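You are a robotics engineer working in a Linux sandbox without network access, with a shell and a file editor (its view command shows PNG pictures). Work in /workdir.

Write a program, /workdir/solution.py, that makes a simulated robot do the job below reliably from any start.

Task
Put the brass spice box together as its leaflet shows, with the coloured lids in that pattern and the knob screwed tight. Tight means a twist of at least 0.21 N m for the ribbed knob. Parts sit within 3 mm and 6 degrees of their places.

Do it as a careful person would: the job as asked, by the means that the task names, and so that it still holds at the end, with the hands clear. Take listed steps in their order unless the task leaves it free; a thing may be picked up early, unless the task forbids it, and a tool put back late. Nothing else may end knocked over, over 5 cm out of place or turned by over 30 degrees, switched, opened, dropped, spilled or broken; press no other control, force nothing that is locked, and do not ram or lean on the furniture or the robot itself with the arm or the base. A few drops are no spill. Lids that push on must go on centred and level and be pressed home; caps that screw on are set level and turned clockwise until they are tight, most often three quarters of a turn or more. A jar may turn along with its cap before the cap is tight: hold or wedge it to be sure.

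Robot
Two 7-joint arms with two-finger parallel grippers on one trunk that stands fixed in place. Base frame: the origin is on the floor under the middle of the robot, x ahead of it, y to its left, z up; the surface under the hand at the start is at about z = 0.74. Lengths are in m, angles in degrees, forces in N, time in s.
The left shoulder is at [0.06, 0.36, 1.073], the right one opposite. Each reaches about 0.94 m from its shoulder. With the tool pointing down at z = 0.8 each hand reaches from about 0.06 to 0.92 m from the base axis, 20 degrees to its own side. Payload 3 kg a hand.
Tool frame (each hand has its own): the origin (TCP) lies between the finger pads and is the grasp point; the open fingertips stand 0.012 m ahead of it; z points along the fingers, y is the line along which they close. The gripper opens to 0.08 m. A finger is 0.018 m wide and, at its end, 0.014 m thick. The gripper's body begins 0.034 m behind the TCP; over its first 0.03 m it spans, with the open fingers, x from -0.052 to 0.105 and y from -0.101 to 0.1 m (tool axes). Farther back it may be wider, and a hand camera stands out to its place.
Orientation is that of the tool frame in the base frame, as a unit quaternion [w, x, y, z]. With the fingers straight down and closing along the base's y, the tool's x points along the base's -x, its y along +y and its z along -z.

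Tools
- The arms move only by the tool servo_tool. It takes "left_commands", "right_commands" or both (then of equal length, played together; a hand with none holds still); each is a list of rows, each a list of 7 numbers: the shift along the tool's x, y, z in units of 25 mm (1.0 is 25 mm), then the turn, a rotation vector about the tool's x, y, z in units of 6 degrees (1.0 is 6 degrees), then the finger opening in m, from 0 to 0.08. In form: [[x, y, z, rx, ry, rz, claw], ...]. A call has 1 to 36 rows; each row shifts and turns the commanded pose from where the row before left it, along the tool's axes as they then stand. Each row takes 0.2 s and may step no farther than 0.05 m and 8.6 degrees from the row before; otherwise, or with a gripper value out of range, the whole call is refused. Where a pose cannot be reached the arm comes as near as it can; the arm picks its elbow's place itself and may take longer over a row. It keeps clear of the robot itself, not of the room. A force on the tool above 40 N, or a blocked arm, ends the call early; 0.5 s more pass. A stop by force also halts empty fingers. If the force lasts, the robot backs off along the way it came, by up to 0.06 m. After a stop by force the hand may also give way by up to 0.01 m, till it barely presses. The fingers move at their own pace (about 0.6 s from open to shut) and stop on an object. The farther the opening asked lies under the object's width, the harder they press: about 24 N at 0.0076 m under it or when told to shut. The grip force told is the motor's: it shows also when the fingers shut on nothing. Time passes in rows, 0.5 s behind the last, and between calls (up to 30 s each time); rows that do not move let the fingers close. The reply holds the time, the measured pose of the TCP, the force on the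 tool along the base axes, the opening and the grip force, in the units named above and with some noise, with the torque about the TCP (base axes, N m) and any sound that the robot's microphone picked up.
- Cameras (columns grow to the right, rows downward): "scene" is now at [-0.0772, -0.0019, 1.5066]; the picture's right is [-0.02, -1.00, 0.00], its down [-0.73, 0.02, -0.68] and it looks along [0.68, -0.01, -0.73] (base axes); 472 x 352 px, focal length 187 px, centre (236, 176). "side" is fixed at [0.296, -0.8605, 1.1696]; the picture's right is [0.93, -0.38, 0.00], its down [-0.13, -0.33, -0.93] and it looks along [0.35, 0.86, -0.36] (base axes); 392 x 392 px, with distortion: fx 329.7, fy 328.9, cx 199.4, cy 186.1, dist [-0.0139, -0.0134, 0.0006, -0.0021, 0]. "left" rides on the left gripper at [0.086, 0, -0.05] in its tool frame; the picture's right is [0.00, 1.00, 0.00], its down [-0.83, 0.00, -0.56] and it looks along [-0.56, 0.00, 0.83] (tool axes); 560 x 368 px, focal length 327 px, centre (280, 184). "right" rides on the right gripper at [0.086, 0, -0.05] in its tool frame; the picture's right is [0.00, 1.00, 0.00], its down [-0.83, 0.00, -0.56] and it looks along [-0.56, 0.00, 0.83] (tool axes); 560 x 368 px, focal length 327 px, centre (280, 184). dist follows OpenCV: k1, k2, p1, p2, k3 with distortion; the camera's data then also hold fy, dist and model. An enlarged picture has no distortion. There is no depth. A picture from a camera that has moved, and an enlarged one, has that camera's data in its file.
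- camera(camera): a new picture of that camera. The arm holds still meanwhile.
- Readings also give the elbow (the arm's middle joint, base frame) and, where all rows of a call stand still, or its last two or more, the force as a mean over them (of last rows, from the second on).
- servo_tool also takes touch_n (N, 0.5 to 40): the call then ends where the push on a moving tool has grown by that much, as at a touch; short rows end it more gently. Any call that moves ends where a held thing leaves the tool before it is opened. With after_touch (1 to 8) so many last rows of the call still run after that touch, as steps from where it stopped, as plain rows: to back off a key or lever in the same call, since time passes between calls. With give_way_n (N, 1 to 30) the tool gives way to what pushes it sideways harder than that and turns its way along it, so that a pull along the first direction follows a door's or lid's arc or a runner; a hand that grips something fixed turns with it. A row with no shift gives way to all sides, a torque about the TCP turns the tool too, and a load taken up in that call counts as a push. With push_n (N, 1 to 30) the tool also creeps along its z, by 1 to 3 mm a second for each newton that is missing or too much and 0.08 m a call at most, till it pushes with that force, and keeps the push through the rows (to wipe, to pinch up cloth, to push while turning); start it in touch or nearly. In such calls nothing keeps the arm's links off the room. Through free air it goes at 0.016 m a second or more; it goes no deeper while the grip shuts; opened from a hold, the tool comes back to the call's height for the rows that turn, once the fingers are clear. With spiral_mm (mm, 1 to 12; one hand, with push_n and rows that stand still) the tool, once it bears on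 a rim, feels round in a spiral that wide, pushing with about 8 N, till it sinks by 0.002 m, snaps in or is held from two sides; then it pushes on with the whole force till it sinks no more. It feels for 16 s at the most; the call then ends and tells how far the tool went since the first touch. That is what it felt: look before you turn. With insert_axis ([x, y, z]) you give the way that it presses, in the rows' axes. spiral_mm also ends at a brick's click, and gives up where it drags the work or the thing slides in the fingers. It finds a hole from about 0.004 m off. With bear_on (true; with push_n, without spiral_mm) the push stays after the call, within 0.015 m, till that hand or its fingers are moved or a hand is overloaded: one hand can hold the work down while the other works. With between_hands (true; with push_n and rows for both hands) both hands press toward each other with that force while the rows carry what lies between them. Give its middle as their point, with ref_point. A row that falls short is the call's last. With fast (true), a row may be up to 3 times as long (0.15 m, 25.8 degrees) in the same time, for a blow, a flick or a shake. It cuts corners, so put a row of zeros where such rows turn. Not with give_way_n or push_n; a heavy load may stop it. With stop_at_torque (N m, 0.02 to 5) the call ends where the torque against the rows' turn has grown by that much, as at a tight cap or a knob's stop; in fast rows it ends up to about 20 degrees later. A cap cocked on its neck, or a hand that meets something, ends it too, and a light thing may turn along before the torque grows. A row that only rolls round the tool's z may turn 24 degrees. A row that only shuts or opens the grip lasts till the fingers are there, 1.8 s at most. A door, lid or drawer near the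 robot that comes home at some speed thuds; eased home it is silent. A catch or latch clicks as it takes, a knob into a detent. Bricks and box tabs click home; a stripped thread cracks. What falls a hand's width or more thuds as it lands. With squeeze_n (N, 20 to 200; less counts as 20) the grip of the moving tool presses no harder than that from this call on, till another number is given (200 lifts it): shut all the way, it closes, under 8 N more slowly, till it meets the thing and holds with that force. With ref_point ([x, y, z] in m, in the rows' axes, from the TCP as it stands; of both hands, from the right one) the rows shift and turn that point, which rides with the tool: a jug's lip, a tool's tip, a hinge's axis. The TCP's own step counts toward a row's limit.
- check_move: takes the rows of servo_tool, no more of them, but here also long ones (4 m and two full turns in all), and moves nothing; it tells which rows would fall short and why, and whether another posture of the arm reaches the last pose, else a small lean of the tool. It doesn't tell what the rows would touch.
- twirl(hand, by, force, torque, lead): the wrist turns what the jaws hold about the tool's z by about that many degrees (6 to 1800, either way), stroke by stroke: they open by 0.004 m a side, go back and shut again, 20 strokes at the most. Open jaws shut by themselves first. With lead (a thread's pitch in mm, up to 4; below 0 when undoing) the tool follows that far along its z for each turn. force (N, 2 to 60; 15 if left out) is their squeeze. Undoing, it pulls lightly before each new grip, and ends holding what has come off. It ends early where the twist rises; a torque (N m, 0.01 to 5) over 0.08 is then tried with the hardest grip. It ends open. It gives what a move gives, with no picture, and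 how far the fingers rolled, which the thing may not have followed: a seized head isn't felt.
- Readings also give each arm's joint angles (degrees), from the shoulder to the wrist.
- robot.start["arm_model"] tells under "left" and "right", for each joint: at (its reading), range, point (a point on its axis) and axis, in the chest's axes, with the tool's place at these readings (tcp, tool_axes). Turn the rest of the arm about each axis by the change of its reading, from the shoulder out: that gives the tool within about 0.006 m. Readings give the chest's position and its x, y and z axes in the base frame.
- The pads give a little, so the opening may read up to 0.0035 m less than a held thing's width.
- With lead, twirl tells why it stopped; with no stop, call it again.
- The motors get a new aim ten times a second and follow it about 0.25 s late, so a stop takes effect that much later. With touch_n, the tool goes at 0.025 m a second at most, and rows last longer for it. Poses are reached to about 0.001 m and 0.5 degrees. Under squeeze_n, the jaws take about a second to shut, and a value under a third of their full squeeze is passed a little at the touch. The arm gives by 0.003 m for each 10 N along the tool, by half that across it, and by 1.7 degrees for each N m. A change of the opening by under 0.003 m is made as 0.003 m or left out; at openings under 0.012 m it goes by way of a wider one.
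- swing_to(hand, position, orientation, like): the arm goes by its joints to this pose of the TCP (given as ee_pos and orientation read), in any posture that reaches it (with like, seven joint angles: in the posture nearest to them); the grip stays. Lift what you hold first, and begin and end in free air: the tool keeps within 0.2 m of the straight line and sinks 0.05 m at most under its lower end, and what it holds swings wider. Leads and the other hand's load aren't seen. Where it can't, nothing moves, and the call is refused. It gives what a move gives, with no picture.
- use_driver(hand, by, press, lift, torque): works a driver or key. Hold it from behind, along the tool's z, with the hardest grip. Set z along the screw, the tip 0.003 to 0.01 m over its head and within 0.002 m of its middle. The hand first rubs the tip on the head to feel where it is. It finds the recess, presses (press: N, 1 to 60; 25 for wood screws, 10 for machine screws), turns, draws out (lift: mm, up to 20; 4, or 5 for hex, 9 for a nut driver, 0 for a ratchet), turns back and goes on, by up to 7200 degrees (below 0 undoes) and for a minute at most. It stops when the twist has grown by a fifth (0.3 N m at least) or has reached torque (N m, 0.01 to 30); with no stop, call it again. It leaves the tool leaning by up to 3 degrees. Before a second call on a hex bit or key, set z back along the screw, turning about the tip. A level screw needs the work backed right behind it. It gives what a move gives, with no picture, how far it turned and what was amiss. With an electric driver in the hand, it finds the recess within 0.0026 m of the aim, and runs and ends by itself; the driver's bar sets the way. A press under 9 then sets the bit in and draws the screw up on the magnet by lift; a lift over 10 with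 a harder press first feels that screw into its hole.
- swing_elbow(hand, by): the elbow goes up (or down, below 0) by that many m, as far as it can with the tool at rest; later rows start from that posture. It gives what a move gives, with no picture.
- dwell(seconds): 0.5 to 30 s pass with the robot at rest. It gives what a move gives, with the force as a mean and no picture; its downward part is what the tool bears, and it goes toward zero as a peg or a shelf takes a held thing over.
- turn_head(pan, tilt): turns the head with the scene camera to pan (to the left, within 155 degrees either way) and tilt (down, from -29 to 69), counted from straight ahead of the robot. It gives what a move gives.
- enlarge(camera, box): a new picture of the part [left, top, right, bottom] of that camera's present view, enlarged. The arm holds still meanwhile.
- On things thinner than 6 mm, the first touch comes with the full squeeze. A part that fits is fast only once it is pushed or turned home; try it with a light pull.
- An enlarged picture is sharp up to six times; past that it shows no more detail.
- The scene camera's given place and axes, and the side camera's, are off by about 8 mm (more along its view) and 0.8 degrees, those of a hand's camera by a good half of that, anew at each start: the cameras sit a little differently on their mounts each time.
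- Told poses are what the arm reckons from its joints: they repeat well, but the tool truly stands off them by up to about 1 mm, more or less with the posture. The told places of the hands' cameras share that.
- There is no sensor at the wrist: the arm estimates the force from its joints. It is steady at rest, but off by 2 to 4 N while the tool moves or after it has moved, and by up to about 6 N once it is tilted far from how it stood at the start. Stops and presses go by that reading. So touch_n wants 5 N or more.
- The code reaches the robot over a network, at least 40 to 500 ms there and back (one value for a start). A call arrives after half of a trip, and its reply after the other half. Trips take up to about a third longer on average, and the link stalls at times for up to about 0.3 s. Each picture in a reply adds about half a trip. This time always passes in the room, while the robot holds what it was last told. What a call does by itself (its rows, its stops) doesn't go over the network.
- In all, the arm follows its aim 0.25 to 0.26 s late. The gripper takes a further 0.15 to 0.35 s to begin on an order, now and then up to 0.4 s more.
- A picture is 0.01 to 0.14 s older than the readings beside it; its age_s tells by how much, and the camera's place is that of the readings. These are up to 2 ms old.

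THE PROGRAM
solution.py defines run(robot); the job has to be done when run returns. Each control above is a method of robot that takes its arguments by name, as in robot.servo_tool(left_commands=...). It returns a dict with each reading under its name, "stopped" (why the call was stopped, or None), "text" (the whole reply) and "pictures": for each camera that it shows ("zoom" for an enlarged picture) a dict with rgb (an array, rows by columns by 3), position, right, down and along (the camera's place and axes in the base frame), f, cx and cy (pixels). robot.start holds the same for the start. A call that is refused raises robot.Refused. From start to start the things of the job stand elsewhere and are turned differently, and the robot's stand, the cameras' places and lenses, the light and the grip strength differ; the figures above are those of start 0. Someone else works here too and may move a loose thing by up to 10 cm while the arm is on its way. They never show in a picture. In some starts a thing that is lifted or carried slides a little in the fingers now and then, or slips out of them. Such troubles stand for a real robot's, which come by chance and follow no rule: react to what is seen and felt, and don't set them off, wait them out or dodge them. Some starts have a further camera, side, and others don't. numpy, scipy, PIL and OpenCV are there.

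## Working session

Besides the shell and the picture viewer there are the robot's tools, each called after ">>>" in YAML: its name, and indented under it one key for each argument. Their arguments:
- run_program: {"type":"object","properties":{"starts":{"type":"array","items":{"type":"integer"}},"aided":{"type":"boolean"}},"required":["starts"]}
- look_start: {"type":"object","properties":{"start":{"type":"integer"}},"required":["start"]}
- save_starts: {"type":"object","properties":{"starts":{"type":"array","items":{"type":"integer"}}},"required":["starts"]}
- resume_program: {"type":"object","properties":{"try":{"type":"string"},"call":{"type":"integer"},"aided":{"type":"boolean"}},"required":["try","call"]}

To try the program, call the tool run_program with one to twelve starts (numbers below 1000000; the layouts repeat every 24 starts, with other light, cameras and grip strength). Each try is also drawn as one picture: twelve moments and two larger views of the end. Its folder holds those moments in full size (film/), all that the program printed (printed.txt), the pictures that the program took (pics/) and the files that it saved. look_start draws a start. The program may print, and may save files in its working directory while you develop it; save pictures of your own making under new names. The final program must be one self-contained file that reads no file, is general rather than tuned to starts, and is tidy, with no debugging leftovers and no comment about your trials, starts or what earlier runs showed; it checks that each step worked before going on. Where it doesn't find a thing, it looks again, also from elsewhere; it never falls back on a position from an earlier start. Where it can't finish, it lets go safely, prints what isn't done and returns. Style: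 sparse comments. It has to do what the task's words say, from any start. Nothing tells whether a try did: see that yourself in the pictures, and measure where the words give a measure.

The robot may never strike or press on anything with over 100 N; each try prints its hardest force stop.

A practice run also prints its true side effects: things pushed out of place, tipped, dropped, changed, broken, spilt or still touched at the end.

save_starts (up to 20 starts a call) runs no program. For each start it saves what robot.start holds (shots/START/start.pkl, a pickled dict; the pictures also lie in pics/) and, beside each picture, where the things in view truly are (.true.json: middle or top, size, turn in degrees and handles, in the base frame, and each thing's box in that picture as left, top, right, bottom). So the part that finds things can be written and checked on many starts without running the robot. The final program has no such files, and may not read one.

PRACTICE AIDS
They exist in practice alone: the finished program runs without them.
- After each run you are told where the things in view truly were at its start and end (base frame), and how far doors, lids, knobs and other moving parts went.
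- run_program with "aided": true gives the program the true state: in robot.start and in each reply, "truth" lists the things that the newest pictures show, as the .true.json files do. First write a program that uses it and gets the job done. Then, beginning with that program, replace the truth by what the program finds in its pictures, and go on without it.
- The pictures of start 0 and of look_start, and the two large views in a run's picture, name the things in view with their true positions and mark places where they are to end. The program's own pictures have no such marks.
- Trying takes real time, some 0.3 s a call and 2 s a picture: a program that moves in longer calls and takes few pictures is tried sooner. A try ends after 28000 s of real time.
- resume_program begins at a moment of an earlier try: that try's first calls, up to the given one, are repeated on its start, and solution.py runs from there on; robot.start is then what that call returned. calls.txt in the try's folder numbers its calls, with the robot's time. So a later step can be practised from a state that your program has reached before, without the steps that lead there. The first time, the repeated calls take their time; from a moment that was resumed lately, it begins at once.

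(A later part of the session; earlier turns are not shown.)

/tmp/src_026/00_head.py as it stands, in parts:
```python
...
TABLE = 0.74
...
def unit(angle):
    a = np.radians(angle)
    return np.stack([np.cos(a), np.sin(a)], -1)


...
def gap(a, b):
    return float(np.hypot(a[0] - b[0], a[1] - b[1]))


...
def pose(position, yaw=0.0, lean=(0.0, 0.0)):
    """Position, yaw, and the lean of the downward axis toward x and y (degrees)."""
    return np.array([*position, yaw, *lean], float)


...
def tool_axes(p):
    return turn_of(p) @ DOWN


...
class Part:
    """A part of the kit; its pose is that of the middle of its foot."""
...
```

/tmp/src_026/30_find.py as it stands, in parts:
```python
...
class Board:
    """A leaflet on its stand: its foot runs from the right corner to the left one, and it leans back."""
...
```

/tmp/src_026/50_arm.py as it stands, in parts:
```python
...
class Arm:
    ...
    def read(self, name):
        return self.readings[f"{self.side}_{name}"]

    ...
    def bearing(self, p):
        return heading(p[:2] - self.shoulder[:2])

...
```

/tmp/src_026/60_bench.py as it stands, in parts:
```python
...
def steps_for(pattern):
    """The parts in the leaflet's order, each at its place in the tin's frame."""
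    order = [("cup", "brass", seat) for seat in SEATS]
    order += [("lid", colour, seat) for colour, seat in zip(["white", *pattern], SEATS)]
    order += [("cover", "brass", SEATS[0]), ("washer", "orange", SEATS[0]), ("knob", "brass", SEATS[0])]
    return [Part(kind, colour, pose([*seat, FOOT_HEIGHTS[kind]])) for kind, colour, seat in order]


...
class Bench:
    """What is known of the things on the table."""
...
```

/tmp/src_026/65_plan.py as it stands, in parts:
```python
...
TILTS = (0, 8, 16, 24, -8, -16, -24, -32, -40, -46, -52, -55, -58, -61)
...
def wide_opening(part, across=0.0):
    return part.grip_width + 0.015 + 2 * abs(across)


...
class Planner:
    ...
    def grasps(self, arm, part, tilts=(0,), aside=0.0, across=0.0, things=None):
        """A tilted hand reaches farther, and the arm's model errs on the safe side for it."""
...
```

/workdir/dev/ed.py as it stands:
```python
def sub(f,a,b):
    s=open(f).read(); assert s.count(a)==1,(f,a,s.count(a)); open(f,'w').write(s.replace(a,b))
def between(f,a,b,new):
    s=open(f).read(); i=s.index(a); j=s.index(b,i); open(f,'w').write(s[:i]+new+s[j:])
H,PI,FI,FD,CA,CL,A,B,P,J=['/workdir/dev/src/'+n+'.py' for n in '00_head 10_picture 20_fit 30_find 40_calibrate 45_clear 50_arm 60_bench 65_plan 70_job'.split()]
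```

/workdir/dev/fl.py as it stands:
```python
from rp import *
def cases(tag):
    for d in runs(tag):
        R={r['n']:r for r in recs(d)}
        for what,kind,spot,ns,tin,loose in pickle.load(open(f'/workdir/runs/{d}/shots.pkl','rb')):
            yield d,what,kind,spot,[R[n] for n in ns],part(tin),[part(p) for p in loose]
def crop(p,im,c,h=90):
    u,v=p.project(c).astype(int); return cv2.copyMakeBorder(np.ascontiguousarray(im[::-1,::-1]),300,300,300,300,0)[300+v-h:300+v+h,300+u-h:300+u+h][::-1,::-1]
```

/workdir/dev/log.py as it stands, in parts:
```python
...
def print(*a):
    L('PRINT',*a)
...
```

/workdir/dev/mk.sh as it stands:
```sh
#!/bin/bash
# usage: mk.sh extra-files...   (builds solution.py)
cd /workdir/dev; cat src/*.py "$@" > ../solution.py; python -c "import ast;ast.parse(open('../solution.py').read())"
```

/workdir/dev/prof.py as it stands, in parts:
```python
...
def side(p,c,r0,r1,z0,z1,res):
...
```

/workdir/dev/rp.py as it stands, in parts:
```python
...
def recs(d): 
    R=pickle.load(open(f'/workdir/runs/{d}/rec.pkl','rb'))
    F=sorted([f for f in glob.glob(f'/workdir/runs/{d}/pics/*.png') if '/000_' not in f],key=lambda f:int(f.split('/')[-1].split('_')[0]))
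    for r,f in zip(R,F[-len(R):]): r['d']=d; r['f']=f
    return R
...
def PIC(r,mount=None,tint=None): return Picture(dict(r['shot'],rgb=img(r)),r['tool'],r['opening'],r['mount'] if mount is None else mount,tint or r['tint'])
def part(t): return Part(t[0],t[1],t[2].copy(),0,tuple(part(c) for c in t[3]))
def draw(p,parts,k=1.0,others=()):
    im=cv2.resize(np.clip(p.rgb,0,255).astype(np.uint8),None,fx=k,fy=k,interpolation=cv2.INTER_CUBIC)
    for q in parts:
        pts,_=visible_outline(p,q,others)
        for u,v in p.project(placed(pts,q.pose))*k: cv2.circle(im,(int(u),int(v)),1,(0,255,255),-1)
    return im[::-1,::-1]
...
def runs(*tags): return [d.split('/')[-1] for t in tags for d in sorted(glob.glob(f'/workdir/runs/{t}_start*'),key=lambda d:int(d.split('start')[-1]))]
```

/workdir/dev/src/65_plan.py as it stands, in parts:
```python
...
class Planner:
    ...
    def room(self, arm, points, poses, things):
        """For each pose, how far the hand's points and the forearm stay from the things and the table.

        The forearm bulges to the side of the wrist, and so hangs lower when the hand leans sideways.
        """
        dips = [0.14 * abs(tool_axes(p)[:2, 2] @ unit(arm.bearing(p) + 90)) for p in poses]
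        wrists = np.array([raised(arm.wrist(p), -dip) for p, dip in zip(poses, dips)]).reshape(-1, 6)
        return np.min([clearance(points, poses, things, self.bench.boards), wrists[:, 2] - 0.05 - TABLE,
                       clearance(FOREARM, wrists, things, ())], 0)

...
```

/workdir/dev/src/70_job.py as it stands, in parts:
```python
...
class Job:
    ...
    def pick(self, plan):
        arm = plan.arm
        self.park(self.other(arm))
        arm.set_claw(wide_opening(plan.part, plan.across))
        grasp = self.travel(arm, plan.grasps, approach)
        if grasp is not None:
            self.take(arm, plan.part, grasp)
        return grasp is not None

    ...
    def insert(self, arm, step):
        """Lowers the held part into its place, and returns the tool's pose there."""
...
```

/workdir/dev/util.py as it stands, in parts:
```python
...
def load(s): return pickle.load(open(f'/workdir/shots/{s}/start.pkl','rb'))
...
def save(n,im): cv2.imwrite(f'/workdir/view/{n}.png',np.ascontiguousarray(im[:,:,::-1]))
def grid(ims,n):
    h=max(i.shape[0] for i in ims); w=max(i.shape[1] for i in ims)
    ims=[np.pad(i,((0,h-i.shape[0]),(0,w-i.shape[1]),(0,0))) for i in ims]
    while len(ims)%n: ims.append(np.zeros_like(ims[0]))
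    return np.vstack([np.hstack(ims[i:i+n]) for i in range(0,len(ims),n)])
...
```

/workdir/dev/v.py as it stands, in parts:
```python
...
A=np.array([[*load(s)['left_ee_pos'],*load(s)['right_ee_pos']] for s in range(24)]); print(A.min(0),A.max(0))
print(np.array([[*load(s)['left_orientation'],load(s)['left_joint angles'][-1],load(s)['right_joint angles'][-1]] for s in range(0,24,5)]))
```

```bash
cd /workdir; for s in 49 51; do echo; grep -A1 "stop_at_torque" runs/026_start$s/log.txt | grep -v "^--" | tail -14 | sed -e "s/{'stop_at_torque': 0.42}/TW/; s/stopped in row/row/" | cut -c1-175; done; grep -h "locate knob" runs/02[0-6]_*/log.txt | grep " 0.7[34].. 0.0 0.0 0.0)" | sed 's/.*score //' | awk '{print $1"/"$3}' | sort | head -24 | tr '\n' ' '
```

```text
[741 867s]     r TW (0.4652 -0.0334 0.8430 -5.3 -0.2 -0.1) F [-2.8, 0.8, -2.7] tz -0.12 op 0.0288 | None
[742 868s]     r {} (0.4661 -0.0344 0.8430 -4.8 -0.2 -0.1) F [-2.5, 1.8, -1.2] tz -0.03 op 0.0457 | None
[748 881s]     r TW (0.4647 -0.0334 0.8436 -5.5 0.1 0.1) F [-4.4, -0.5, 0.3] tz -0.05 op 0.0288 | None
[749 882s]     r {} (0.4645 -0.0334 0.8436 -5.6 0.1 0.1) F [0.6, 0.9, -0.7] tz -0.01 op 0.0457 | None
[753 893s]     r TW (0.4655 -0.0335 0.8433 -5.2 -0.2 0.0) F [-2.9, -1.1, -0.1] tz -0.19 op 0.0288 | None
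[754 894s]     r {} (0.4663 -0.0339 0.8434 -5.2 -0.2 0.0) F [-1.1, 0.1, -0.6] tz -0.07 op 0.0457 | None
[760 909s]     r TW (0.4659 -0.0339 0.8435 -5.2 0.3 -0.0) F [-1.0, -0.4, 0.3] tz 0.22 op 0.0292 | None
[761 910s]     r {} (0.4658 -0.0338 0.8435 -5.2 0.3 -0.0) F [-2.6, -0.6, -0.1] tz -0.02 op 0.0461 | None
[766 924s]     r TW (0.4666 -0.0338 0.8433 -4.9 0.1 -0.0) F [-1.5, -1.5, -0.4] tz 0.03 op 0.0292 | None
[767 925s]     r {} (0.4665 -0.0338 0.8434 -5.0 0.1 -0.0) F [-0.9, -1.7, -0.4] tz -0.12 op 0.0461 | None
[771 933s]     r TW (0.4665 -0.0343 0.8434 150.7 0.2 0.2) F [0.5, 0.2, -1.5] tz -0.06 op 0.0288 | row 5 (right hand): the torque grew by the amount asked; the commanded pose i
[772 934s]     r {} (0.4661 -0.0343 0.8435 150.7 0.2 0.2) F [-0.3, 0.5, -1.5] tz -0.12 op 0.0457 | None
[778 948s]     r TW (0.4661 -0.0342 0.8434 -5.2 0.4 0.2) F [-1.5, 3.9, -0.6] tz 0.19 op 0.0292 | None
[779 949s]     r {} (0.4663 -0.0351 0.8420 -5.2 0.4 0.2) F [-1.6, 0.3, -1.8] tz -0.08 op 0.0461 | None

[571 789s]     l TW (0.5683 0.0527 0.8435 -165.3 0.2 0.0) F [3.0, 2.4, 0.5] tz -0.16 op 0.0286 | None
[572 790s]     l {} (0.5670 0.0518 0.8437 -164.8 0.2 0.0) F [0.4, -0.6, 0.5] tz -0.13 op 0.0456 | None
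[578 801s]     l TW (0.5676 0.0527 0.8430 -165.2 0.1 0.1) F [5.3, -2.1, -0.3] tz -0.01 op 0.0286 | None
[579 802s]     l {} (0.5662 0.0529 0.8430 -165.2 -0.0 0.1) F [0.5, -1.1, -0.6] tz -0.06 op 0.0456 | None
[585 815s]     l TW (0.5678 0.0528 0.8437 -164.9 0.0 -0.2) F [7.1, -2.0, 0.6] tz -0.13 op 0.0286 | None
[586 818s]     l {} (0.5675 0.0527 0.8439 -165.5 0.0 -0.2) F [1.9, -1.6, 0.2] tz -0.17 op 0.0456 | None
[592 831s]     l TW (0.5681 0.0527 0.8435 -165.6 0.0 -0.1) F [4.6, -0.2, 0.0] tz -0.05 op 0.0286 | None
[593 834s]     l {} (0.5678 0.0527 0.8436 -165.6 0.0 -0.1) F [0.6, -0.3, -0.1] tz -0.14 op 0.0456 | None
[599 844s]     l TW (0.5664 0.0528 0.8443 -7.7 -0.1 -0.1) F [0.8, 0.0, 3.7] tz 0.04 op 0.0286 | row 5 (left hand): the torque grew by the amount asked; the commanded pose is n
[600 845s]     l {} (0.5674 0.0526 0.8444 -7.7 -0.1 -0.1) F [1.7, -0.8, -0.4] tz -0.07 op 0.0456 | None
[603 850s]     l TW (0.5667 0.0528 0.8446 -6.1 0.1 -0.1) F [0.5, -0.9, 1.3] tz -0.06 op 0.0286 | row 4 (left hand): the torque grew by the amount asked; the commanded pose is 
[604 852s]     l {} (0.5676 0.0527 0.8447 -6.1 0.1 -0.1) F [-0.2, -0.5, 1.6] tz 0.02 op 0.0454 | None
[607 857s]     l TW (0.5668 0.0522 0.8445 -6.0 0.2 -0.0) F [0.6, -1.6, 1.3] tz -0.14 op 0.0286 | row 4 (left hand): the torque grew by the amount asked; the commanded pose is 
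[608 858s]     l {} (0.5665 0.0521 0.8448 -6.0 0.3 -0.0) F [0.7, -2.2, 1.0] tz -0.13 op 0.0465 | None
0.00/-0.04 0.00/0.00 0.00/0.34 0.05/0.03 0.07/0.02 0.09/-0.00 0.10/-0.16 0.13/-0.17 0.17/-0.04 0.17/-0.19 0.23/1.00 0.24/0.78 0.26/0.71 0.28/0.50 0.28/0.67 0.40/0.96 0.40/0.96 0.40/1.00 0.49/1.00 0.61/1.00 0.64/1.00 0.66/1.00 0.66/1.00 0.68/1.00 
```

```bash
cd /workdir/dev; grep "locate knob" ../runs/02[0-6]_*/log.txt | grep "score 0.4[09] like" | cut -c1-150; cat > /tmp/v1.py <<'E'
import sys; sys.path.insert(0,'/workdir/dev')
from rp import *
from fl import crop
ims=[]
for d in runs('026'):
    for r in recs(d):
        for f in r['fits']:
            if f[0][0]=='knob' and f[0][2][2]<0.75 and f[2]==0.01 and (f[5]<0.7) and f[5]>0.1:
                p=PIC(r); q=part(f[4]); print(d,r['n'],round(f[5],2)); ims+= [crop(p,draw(p,[],1),q.middle,60),crop(p,draw(p,[q],1),q.middle,60)]
save('x',grid([cv2.resize(i,(240,240)) for i in ims[:8]],4))
E
python /tmp/v1.py
```

```text
../runs/021_start2/log.txt:[247 312s]   locate knob (0.8224 0.3587 0.7404 0.0 0.0 0.0) moved [-0.7  0.1  0.2] score 0.49 like 1.00 
../runs/024_start3/log.txt:[1440 1941s]   locate knob (0.6975 0.1857 0.7358 0.0 0.0 0.0) moved [ 3.5 -2.3 -4.2] score 0.40 like 0.96 
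../runs/024_start3/log.txt:[1468 1971s]   locate knob (0.6954 0.1831 0.7360 0.0 0.0 0.0) moved [ 1.4 -4.9 -4. ] score 0.40 like 1.00 
../runs/026_start49/log.txt:[564 622s]   locate knob (0.7356 -0.0656 0.7382 0.0 0.0 0.0) moved [-0.4  1.4 -1.8] score 0.40 like 0.96 
026_start49 564 0.4
026_start64 489 0.66
```

View /workdir/view/x.png

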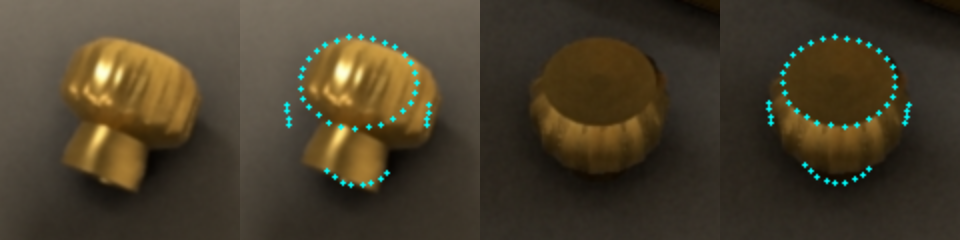

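```bash
cd /workdir/dev; python - <<'E'
from ed import *
sub(P,"        The forearm bulges to the side of the wrist, and so hangs lower when the hand leans sideways.","        The forearm hangs lower when the hand leans toward the arm's own side.")
sub(P,"dips = [0.14 * abs(tool_axes(p)[:2, 2] @ unit(arm.bearing(p) + 90)) for p in poses]","dips = [0.14 * max(tool_axes(p)[:2, 2] @ unit(arm.bearing(p) + 90 * arm.sign), 0) for p in poses]")
E
ls ../shots | tr '\n' ' '; cat > t_far4.py <<'E'
from rp import *
import re
seen={}
for f in sorted(glob.glob('/workdir/runs/0[12][0-9]_start*/log.txt')):
    s=int(f.split('start')[-1].split('/')[0])%24
    T=open(f).read()
    m=re.search(r'SURVEY posts \d+ boards (\[.*?\)\]) (.*) MISSING Counter\(\)',T); c=re.search(r'CAL \w+ .*?\((\S+) (\S+) \S+ (\S+)',T)
    if m and c: seen[s]=(eval(m[1]),m[2],[float(v) for v in c.groups()])
print(sorted(seen))
for s,(boards,txt,tin) in sorted(seen.items()):
    b=Bench(); b.boards=[Board(np.array(r),np.array(l)) for r,l in boards]; b.tin=Part('tin','brass',pose([*tin[:2],TABLE],tin[2]))
    b.steps=steps_for(['red','green','blue']*2)
    for t in txt.split('; '):
        m=re.match(r'(.*?) \[\s*(\S+)\s+(\S+)\s*\]',t); w=m[1].split()
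        b.loose.append(Part(w[-1],w[0] if len(w)>1 else 'brass',pose([float(m[2]),float(m[3]),TABLE])))
    arms=[Arm(None,sd,{sd+'_opening':0.08,sd+'_joint angles':[0]*7}) for sd in('right','left')]; pl=Planner(b,arms); full=list(b.loose)
    for q in full:
        a=min(arms,key=lambda a:gap(a.shoulder,q.xy))
        if gap(a.shoulder,q.xy)<0.83: continue
        rank=['cup','lid','cover','washer','knob']; b.loose=[o for o in full if rank.index(o.kind)>=rank.index(q.kind)]
        b.tin.contents=tuple(st for st in b.steps if rank.index(st.kind)<=rank.index(q.kind) and st.kind in('cup','lid'))
        spare=(0.08-wide_opening(q))/2; G=[pl.grasps(a,q,TILTS,across=k*spare) for k in(0,.5,-.5,1,-1)]
        g=next((g[0] for g in G if g),None)
        print(s,q,q.xy,f'{gap(a.shoulder,q.xy):.3f}',[len(g) for g in G],None if g is None else g[3:].round(0))
E
python t_far4.py
```

```text
0 1 10 11 12 13 14 15 16 17 18 19 2 20 21 22 23 3 4 5 6 7 8 9 [0, 1, 2, 3, 4, 5, 6, 7, 9, 10, 12, 16, 19, 20, 21]
0 red lid [ 0.946 -0.271] 0.890 [0, 5, 0, 10, 0] [-125.   32.   45.]
5 white lid [ 0.91  -0.256] 0.856 [16, 21, 12, 16, 5] [-124.   29.   43.]
6 cup [ 0.925 -0.259] 0.871 [52, 47, 54, 27, 63] [192.  31.   6.]
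7 cup [ 0.916 -0.292] 0.859 [22, 22, 19, 20, 15] [-122.   24.   39.]
9 cup [ 0.841 -0.074] 0.832 [91, 84, 89, 72, 84] [40. 12. 10.]
10 green lid [ 0.931 -0.253] 0.878 [5, 12, 18, 20, 31] [-127.   31.   42.]
16 green lid [ 0.898 -0.172] 0.859 [17, 24, 13, 34, 5] [-118.   25.   46.]
19 cup [ 0.934 -0.271] 0.879 [49, 45, 49, 43, 55] [176.  40.  -3.]
20 cup [ 0.931 -0.223] 0.882 [6, 7, 6, 12, 22] [-125.   30.   43.]
21 green lid [ 0.901 -0.4  ] 0.842 [133, 127, 142, 126, 151] [23. 22.  9.]
```

```bash
cd /workdir/dev; grep -h "PICK right red lid (0.94" -A8 ../runs/0[12]*/log.txt | grep -v "held\|^--" | cut -c1-170 | head -14; sed -e 's/^seen={}/seen={}; Planner.room=lambda s,a,pts,P,th: clearance(pts,P,th,s.bench.boards)/' t_far4.py > /tmp/t5.py; PYTHONPATH=. python /tmp/t5.py | head -4; python - <<'E'
import json,glob
import numpy as np
for s in range(24):
    T={}
    for f in glob.glob(f'/workdir/shots/{s}/**/*.true.json',recursive=True):
        d=json.load(open(f)); d=d if isinstance(d,list) else d.get('things',d)
        for t in d: T[(t['name'],tuple(np.round(t['centre'][:2],2)))]=t['centre']
    far=[(k[0],c[:2],round(min(np.hypot(c[0]-.06,c[1]+.36),np.hypot(c[0]-.06,c[1]-.36)),3)) for k,c in T.items() if 'cup' in k[0]]
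    print(s,[f for f in far if f[2]>0.85],end='; ')
E
```

```text
[347 456s] PICK right red lid (0.9400 -0.2750 0.7400 0.0 0.0 0.0) n2 (0.9360 -0.2800 0.7663 -128.5 34.2 43.1) room 8 stage
[351 461s]   check: right hand would fall short: row 9 (row 9: joint 2 at its end (1 is at the shoulder); short by 0.01 m and 0.0 degrees; another posture of the arm reac
[352 461s]   check: right hand would fall short: row 10 (row 10: the arm is stretched; short by 0.01 m and 0.0 degrees; another posture of the arm reaches the last pose)
[353 461s]   check: right hand would fall short: row 10 (row 10: joint 2 at its end (1 is at the shoulder); short by 0.01 m and 0.0 degrees; another posture of the arm re
[354 461s]   check: right hand would fall short: row 10 (row 10: the arm is stretched; short by 0.01 m and 0.0 degrees; another posture of the arm reaches the last pose)
[355 461s]   check: right hand would fall short: row 9 (row 9: the arm is stretched; short by 0.009 m and 0.0 degrees; another posture of the arm reaches the last pose)
[356 461s]   check: right hand would fall short: row 10 (row 10: joint 2 at its end (1 is at the shoulder); short by 0.008 m and 0.0 degrees; another posture of the arm r
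[357 461s]   check: right hand would fall short: row 10 (row 10: joint 2 at its end (1 is at the shoulder); short by 0.008 m and 0.0 degrees; another posture of the arm r
[358 461s]   check: right hand would fall short: row 10 (row 10: joint 2 at its end (1 is at the shoulder); short by 0.008 m and 0.0 degrees; another posture of the arm r
[401 508s] PICK right red lid (0.9400 -0.2780 0.7400 0.0 0.0 0.0) n2 (0.9360 -0.2830 0.7663 -128.7 34.4 42.9) room 8 stage
[405 513s]   check: right hand would fall short: row 9 (row 9: joint 2 at its end (1 is at the shoulder); short by 0.009 m and 0.0 degrees; another posture of the arm rea
[406 513s]   check: right hand would fall short: row 10 (row 10: joint 2 at its end (1 is at the shoulder); short by 0.008 m and 0.0 degrees; another posture of the arm r
[407 513s]   check: right hand would fall short: row 10 (row 10: joint 2 at its end (1 is at the shoulder); short by 0.008 m and 0.0 degrees; another posture of the arm r
[408 513s]   check: right hand would fall short: row 10 (row 10: joint 2 at its end (1 is at the shoulder); short by 0.008 m and 0.0 degrees; another posture of the arm r
0 [('red cup lid', [0.942, -0.275], np.float64(0.886))]; 1 []; 2 []; 3 []; 4 []; 5 [('white cup lid', [0.909, -0.257], np.float64(0.855))]; 6 [('spice cup', [0.924, -0.261], np.float64(0.87))]; 7 [('spice cup', [0.912, -0.291], np.float64(0.855))]; 8 []; 9 []; 10 [('green cup lid', [0.929, -0.253], np.float64(0.876))]; 11 []; 12 []; 13 []; 14 [('red cup lid', [0.907, -0.234], np.float64(0.856))]; 15 []; 16 [('green cup lid', [0.898, -0.172], np.float64(0.859))]; 17 []; 18 []; 19 [('spice cup', [0.935, -0.271], np.float64(0.88))]; 20 [('spice cup', [0.927, -0.226], np.float64(0.877))]; 21 []; 22 []; 23 []; Traceback (most recent call last):
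  File "/tmp/t5.py", line 1, in <module>
    from rp import *
  File "/workdir/dev/rp.py", line 1, in <module>
    from util import *
  File "/workdir/dev/util.py", line 1, in <module>
    import pickle, numpy as np, cv2, json
ModuleNotFoundError: No module named 'cv2'
```

```bash
cd /workdir/dev; for d in ../runs/*_start0 ../runs/*_start24 ../runs/*_start48; do [ -f $d/log.txt ] && echo $d $(grep END $d/log.txt | cut -c1-80); done; cp /tmp/t5.py t_far5.py; python t_far5.py | head -4; grep -h "PICK right red lid (0.94" -A9 ../runs/01[89]*/log.txt ../runs/020*/log.txt | grep -v "held\|^--" | cut -c1-170 | head -14
```

```text
../runs/006_start0
../runs/008_start0
../runs/009_start0
../runs/010_start0
../runs/011_start0
../runs/012_start0
../runs/013_start0
../runs/014_start0
../runs/015_start0
../runs/016_start0
../runs/017_start0
../runs/019_start0 [712 785s] END todo ['red lid', 'green lid', 'blue lid', 'cover', 'orange washer
../runs/020_start24 [679 922s] END todo ['red lid', 'green lid', 'blue lid', 'cover', 'orange washer
../runs/026_start48 [519 652s] END todo ['red lid', 'green lid', 'blue lid', 'cover', 'orange washer
[0, 1, 2, 3, 4, 5, 6, 7, 9, 10, 12, 16, 19, 20, 21]
0 red lid [ 0.946 -0.271] 0.890 [0, 5, 0, 10, 0] [-125.   32.   45.]
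5 white lid [ 0.91  -0.256] 0.856 [16, 21, 12, 16, 5] [-124.   29.   43.]
6 cup [ 0.925 -0.259] 0.871 [52, 47, 54, 27, 63] [192.  31.   6.]
[347 456s] PICK right red lid (0.9400 -0.2750 0.7400 0.0 0.0 0.0) n2 (0.9360 -0.2800 0.7663 -128.5 34.2 43.1) room 8 stage
[351 461s]   check: right hand would fall short: row 9 (row 9: joint 2 at its end (1 is at the shoulder); short by 0.01 m and 0.0 degrees; another posture of the arm reac
[352 461s]   check: right hand would fall short: row 10 (row 10: the arm is stretched; short by 0.01 m and 0.0 degrees; another posture of the arm reaches the last pose)
[353 461s]   check: right hand would fall short: row 10 (row 10: joint 2 at its end (1 is at the shoulder); short by 0.01 m and 0.0 degrees; another posture of the arm re
[354 461s]   check: right hand would fall short: row 10 (row 10: the arm is stretched; short by 0.01 m and 0.0 degrees; another posture of the arm reaches the last pose)
[355 461s]   check: right hand would fall short: row 9 (row 9: the arm is stretched; short by 0.009 m and 0.0 degrees; another posture of the arm reaches the last pose)
[356 461s]   check: right hand would fall short: row 10 (row 10: joint 2 at its end (1 is at the shoulder); short by 0.008 m and 0.0 degrees; another posture of the arm r
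[357 461s]   check: right hand would fall short: row 10 (row 10: joint 2 at its end (1 is at the shoulder); short by 0.008 m and 0.0 degrees; another posture of the arm r
[358 461s]   check: right hand would fall short: row 10 (row 10: joint 2 at its end (1 is at the shoulder); short by 0.008 m and 0.0 degrees; another posture of the arm r
[358 461s] PRINT Looking again, as no red lid can be taken.
[401 508s] PICK right red lid (0.9400 -0.2780 0.7400 0.0 0.0 0.0) n2 (0.9360 -0.2830 0.7663 -128.7 34.4 42.9) room 8 stage
[405 513s]   check: right hand would fall short: row 9 (row 9: joint 2 at its end (1 is at the shoulder); short by 0.009 m and 0.0 degrees; another posture of the arm rea
[406 513s]   check: right hand would fall short: row 10 (row 10: joint 2 at its end (1 is at the shoulder); short by 0.008 m and 0.0 degrees; another posture of the arm r
[407 513s]   check: right hand would fall short: row 10 (row 10: joint 2 at its end (1 is at the shoulder); short by 0.008 m and 0.0 degrees; another posture of the arm r
```

```bash
cd /workdir/dev; grep -h "PICK right red lid (0.94" -A14 ../runs/020_start24/log.txt | grep -v "held\|^--" | cut -c1-200 | head -18; grep -n "PRINT" ../runs/020_start24/log.txt | cut -c1-120 | head -5; cat t_far3.py | head -50; cat arm0.py | head -40
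```

```text
[651 882s] PICK right red lid (0.9430 -0.2750 0.7400 0.0 0.0 0.0) n7 (0.9290 -0.2721 0.7665 -125.3 30.1 42.4) room 8 stage 0.013
[653 884s]   check: right hand would fall short: row 13 (row 13: the arm is stretched; short by 0.006 m and 0.0 degrees; another posture of the arm reaches the last pose)
[654 884s]   check: right hand would fall short: row 14 (row 14: the arm is stretched; short by 0.007 m and 0.0 degrees; another posture of the arm reaches the last pose)
[655 884s]   check: right hand would fall short: row 14 (row 14: the arm is stretched; short by 0.007 m and 0.0 degrees; another posture of the arm reaches the last pose)
[656 884s]   check: right hand would fall short: row 15 (row 15: joint 2 at its end (1 is at the shoulder); short by 0.007 m and 0.0 degrees; another posture of the arm reaches the last pose)
[657 884s]   check: right hand would fall short: row 13 (row 13: the arm is stretched; short by 0.004 m and 0.0 degrees; another posture of the arm reaches the last pose)
[658 884s]   check: right hand would fall short: row 13 (row 13: joint 2 at its end (1 is at the shoulder); short by 0.003 m and 0.0 degrees; another posture of the arm reaches the last pose)
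[659 884s]   check: right hand would fall short: row 14 (row 14: the arm is stretched; short by 0.003 m and 0.0 degrees; another posture of the arm reaches the last pose)
[660 884s]   check: right hand would fall short: row 14 (row 14: the arm is stretched; short by 0.004 m and 0.0 degrees; another posture of the arm reaches the last pose)
[663 894s]   locate red lid (0.9413 -0.2763 0.7400 0.0 0.0 0.0) moved [-1.7 -1.3] score 0.85 like 0.96 T[err 0.3 -0.3 dz 0.0 tilt 0]
[667 898s]   locate red lid (0.9415 -0.2763 0.7400 0.0 0.0 0.0) moved [0.2 0. ] score 0.81 like 0.97 T[err 0.5 -0.3 dz 0.0 tilt 0]
[671 903s]     r {'touch_n': 7} (0.9272 -0.2736 0.7665 -128.7 34.2 43.2) F [-0.3, 0.5, -2.1] tz -0.11 op 0.0538 | None
[673 905s]   locate red lid (0.9319 -0.2683 0.7400 0.0 0.0 0.0) moved [0.3 0.1] score 0.70 like 1.00 T[err -0.1 -0.3 dz 0.0 tilt 0]
[674 907s] SETDOWN
64:[182 253s] PRINT Looking again, as the cup is not where it was seen.
70:[215 293s] PRINT Looking again, as the cup is not where it was seen.
80:[256 344s] PRINT Looking again, as the cup slipped out of the fingers.
85:[285 376s] PRINT Looking again, as the cup is not where it was seen.
99:[335 439s] PRINT Looking again, as no cup can be taken.
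exec(open('t_far2.py').read().split('def grasp(part,yaw,lean,lead)')[0])
def grasp(part,yaw,lean,off):
    p=pose([0,0,0],yaw,lean); R=tool_axes(p)
    drop=-min((box_corners((-0.009,0.009),[0],[0.012])@R.T)[:,2])
    c=R@np.array([0.006*np.clip(-R[2,0]*4,-1,1),off,0.012])
    p[:3]=part.pose[:3]+[-c[0],-c[1],part.shape.grip_height+drop]
    return p
s=0
ps=pics(s,('s0','s1')); B=find_boards(ps); T=[topart(t) for t in T16(s)]
q=max([q for q in T if q.colour=='red'],key=lambda q:q.xy[0]); sg=-1; az=heading(q.xy-(0.06,-0.36))
O=[o for o in T if o.kind=='lid' and o is not q]
for off in (0,0.015,0.028):
  H=hand_points(0.022+2*off)
  for sl in (0.003,0.006,0.009):
    C=np.array([grasp(q,az+dd+180,t*unit(az+dd),off*k) for t in range(30,76,3) for dd in range(-20,61,3) for k in(-1,1)])
    C=np.array([c for c in C if slack(sg,c)>sl]); o=[]
    for name,f in(('solid',solid),('thin',thin)):
        Board.distance=f; X=at_poses(H,C)
        cl=np.minimum(clearance(X,O,B),X[:,-len(HAND_BODY):,2].min(1)-TABLE); i=cl.argmax(); c=C[i]
        o.append(f"{name} {cl[i]*1000:.0f}mm t{np.hypot(*c[4:]):.0f} d{wrap(heading(c[4:])-az):.0f} slack{slack(sg,c)*1000:.0f}")
    print(off,sl,o)
import numpy as np, cv2, pickle, time
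from scipy.spatial.transform import Rotation as Rot
def print(*a):
    with open('log.txt','a') as f: f.write(' '.join(map(str,a))+'\n')
DOWN=np.diag([-1.,1,-1])
def frame(yaw,lean):
    return (Rot.from_rotvec([lean[1],-lean[0],0],degrees=True)*Rot.from_euler('z',yaw,degrees=True)).as_matrix()@DOWN
def pose(p,yaw=0,lean=(0,0)): return np.array([*p,yaw,*lean],float)
def unit(a): return np.array([np.cos(np.radians(a)),np.sin(np.radians(a))])
class IO:
    def __init__(s,robot): s.robot=robot; s.last=robot.start
    def call(s,name,**kw):
        r=getattr(s.robot,name)(**kw)
        if 'left_ee_pos' in r: s.last=r
        return r
class Arm:
    def __init__(s,io,side):
        s.io,s.side=io,side; s.sign=1 if side=='left' else -1
        s.shoulder=np.array([0.06,0.36*s.sign]); s.claw=min(0.08,s.read('opening')); s.aim=np.zeros(6); s.aim=s.pose()
    def read(s,k): return s.io.last[f'{s.side}_{k}']
    def pose(s):
        w,x,y,z=s.read('orientation'); R=Rot.from_quat([x,y,z,w]).as_matrix()
        h=R[:2,2]; n=np.linalg.norm(h); lean=h/max(n,1e-9)*np.degrees(np.arctan2(n,-R[2,2]))
        F=frame(0,lean); M=F.T@R; yaw=-np.degrees(np.arctan2(M[1,0],M[0,0]))
        yaw=s.aim[3]+(yaw-s.aim[3]+180)%360-180
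        return pose(s.read('ee_pos'),yaw,lean)
    def bearing(s,p): d=np.array(p[:2])-s.shoulder; return np.degrees(np.arctan2(d[1],d[0]))
    def move(s,goal,claw=None,step=0.04,hold=0,**kw):
        if claw is not None: s.claw=claw
        d=goal-s.aim
        n=max(1,int(np.ceil(max(np.linalg.norm(d[:3])/step,np.linalg.norm(d[3:])/8))))
        P=[s.aim+d*i/n for i in range(n+1)]+[goal]*hold
        rows=[]
        for a,b in zip(P,P[1:]):
            Ra,Rb=frame(a[3],a[4:]),frame(b[3],b[4:])
            rows.append([float(v) for v in (*(Ra.T@(b[:3]-a[:3])/0.025),*(Rot.from_matrix(Ra.T@Rb).as_rotvec(degrees=True)/6),s.claw)])
        s.aim=goal.copy()
        while rows:
            r=s.io.call('servo_tool',**{s.side+'_commands':rows[:36]},**kw); rows=rows[36:]
            if r['stopped']: break
```

```bash
cd /workdir/dev; ./mk.sh log.py
```

```text
(no output)
```

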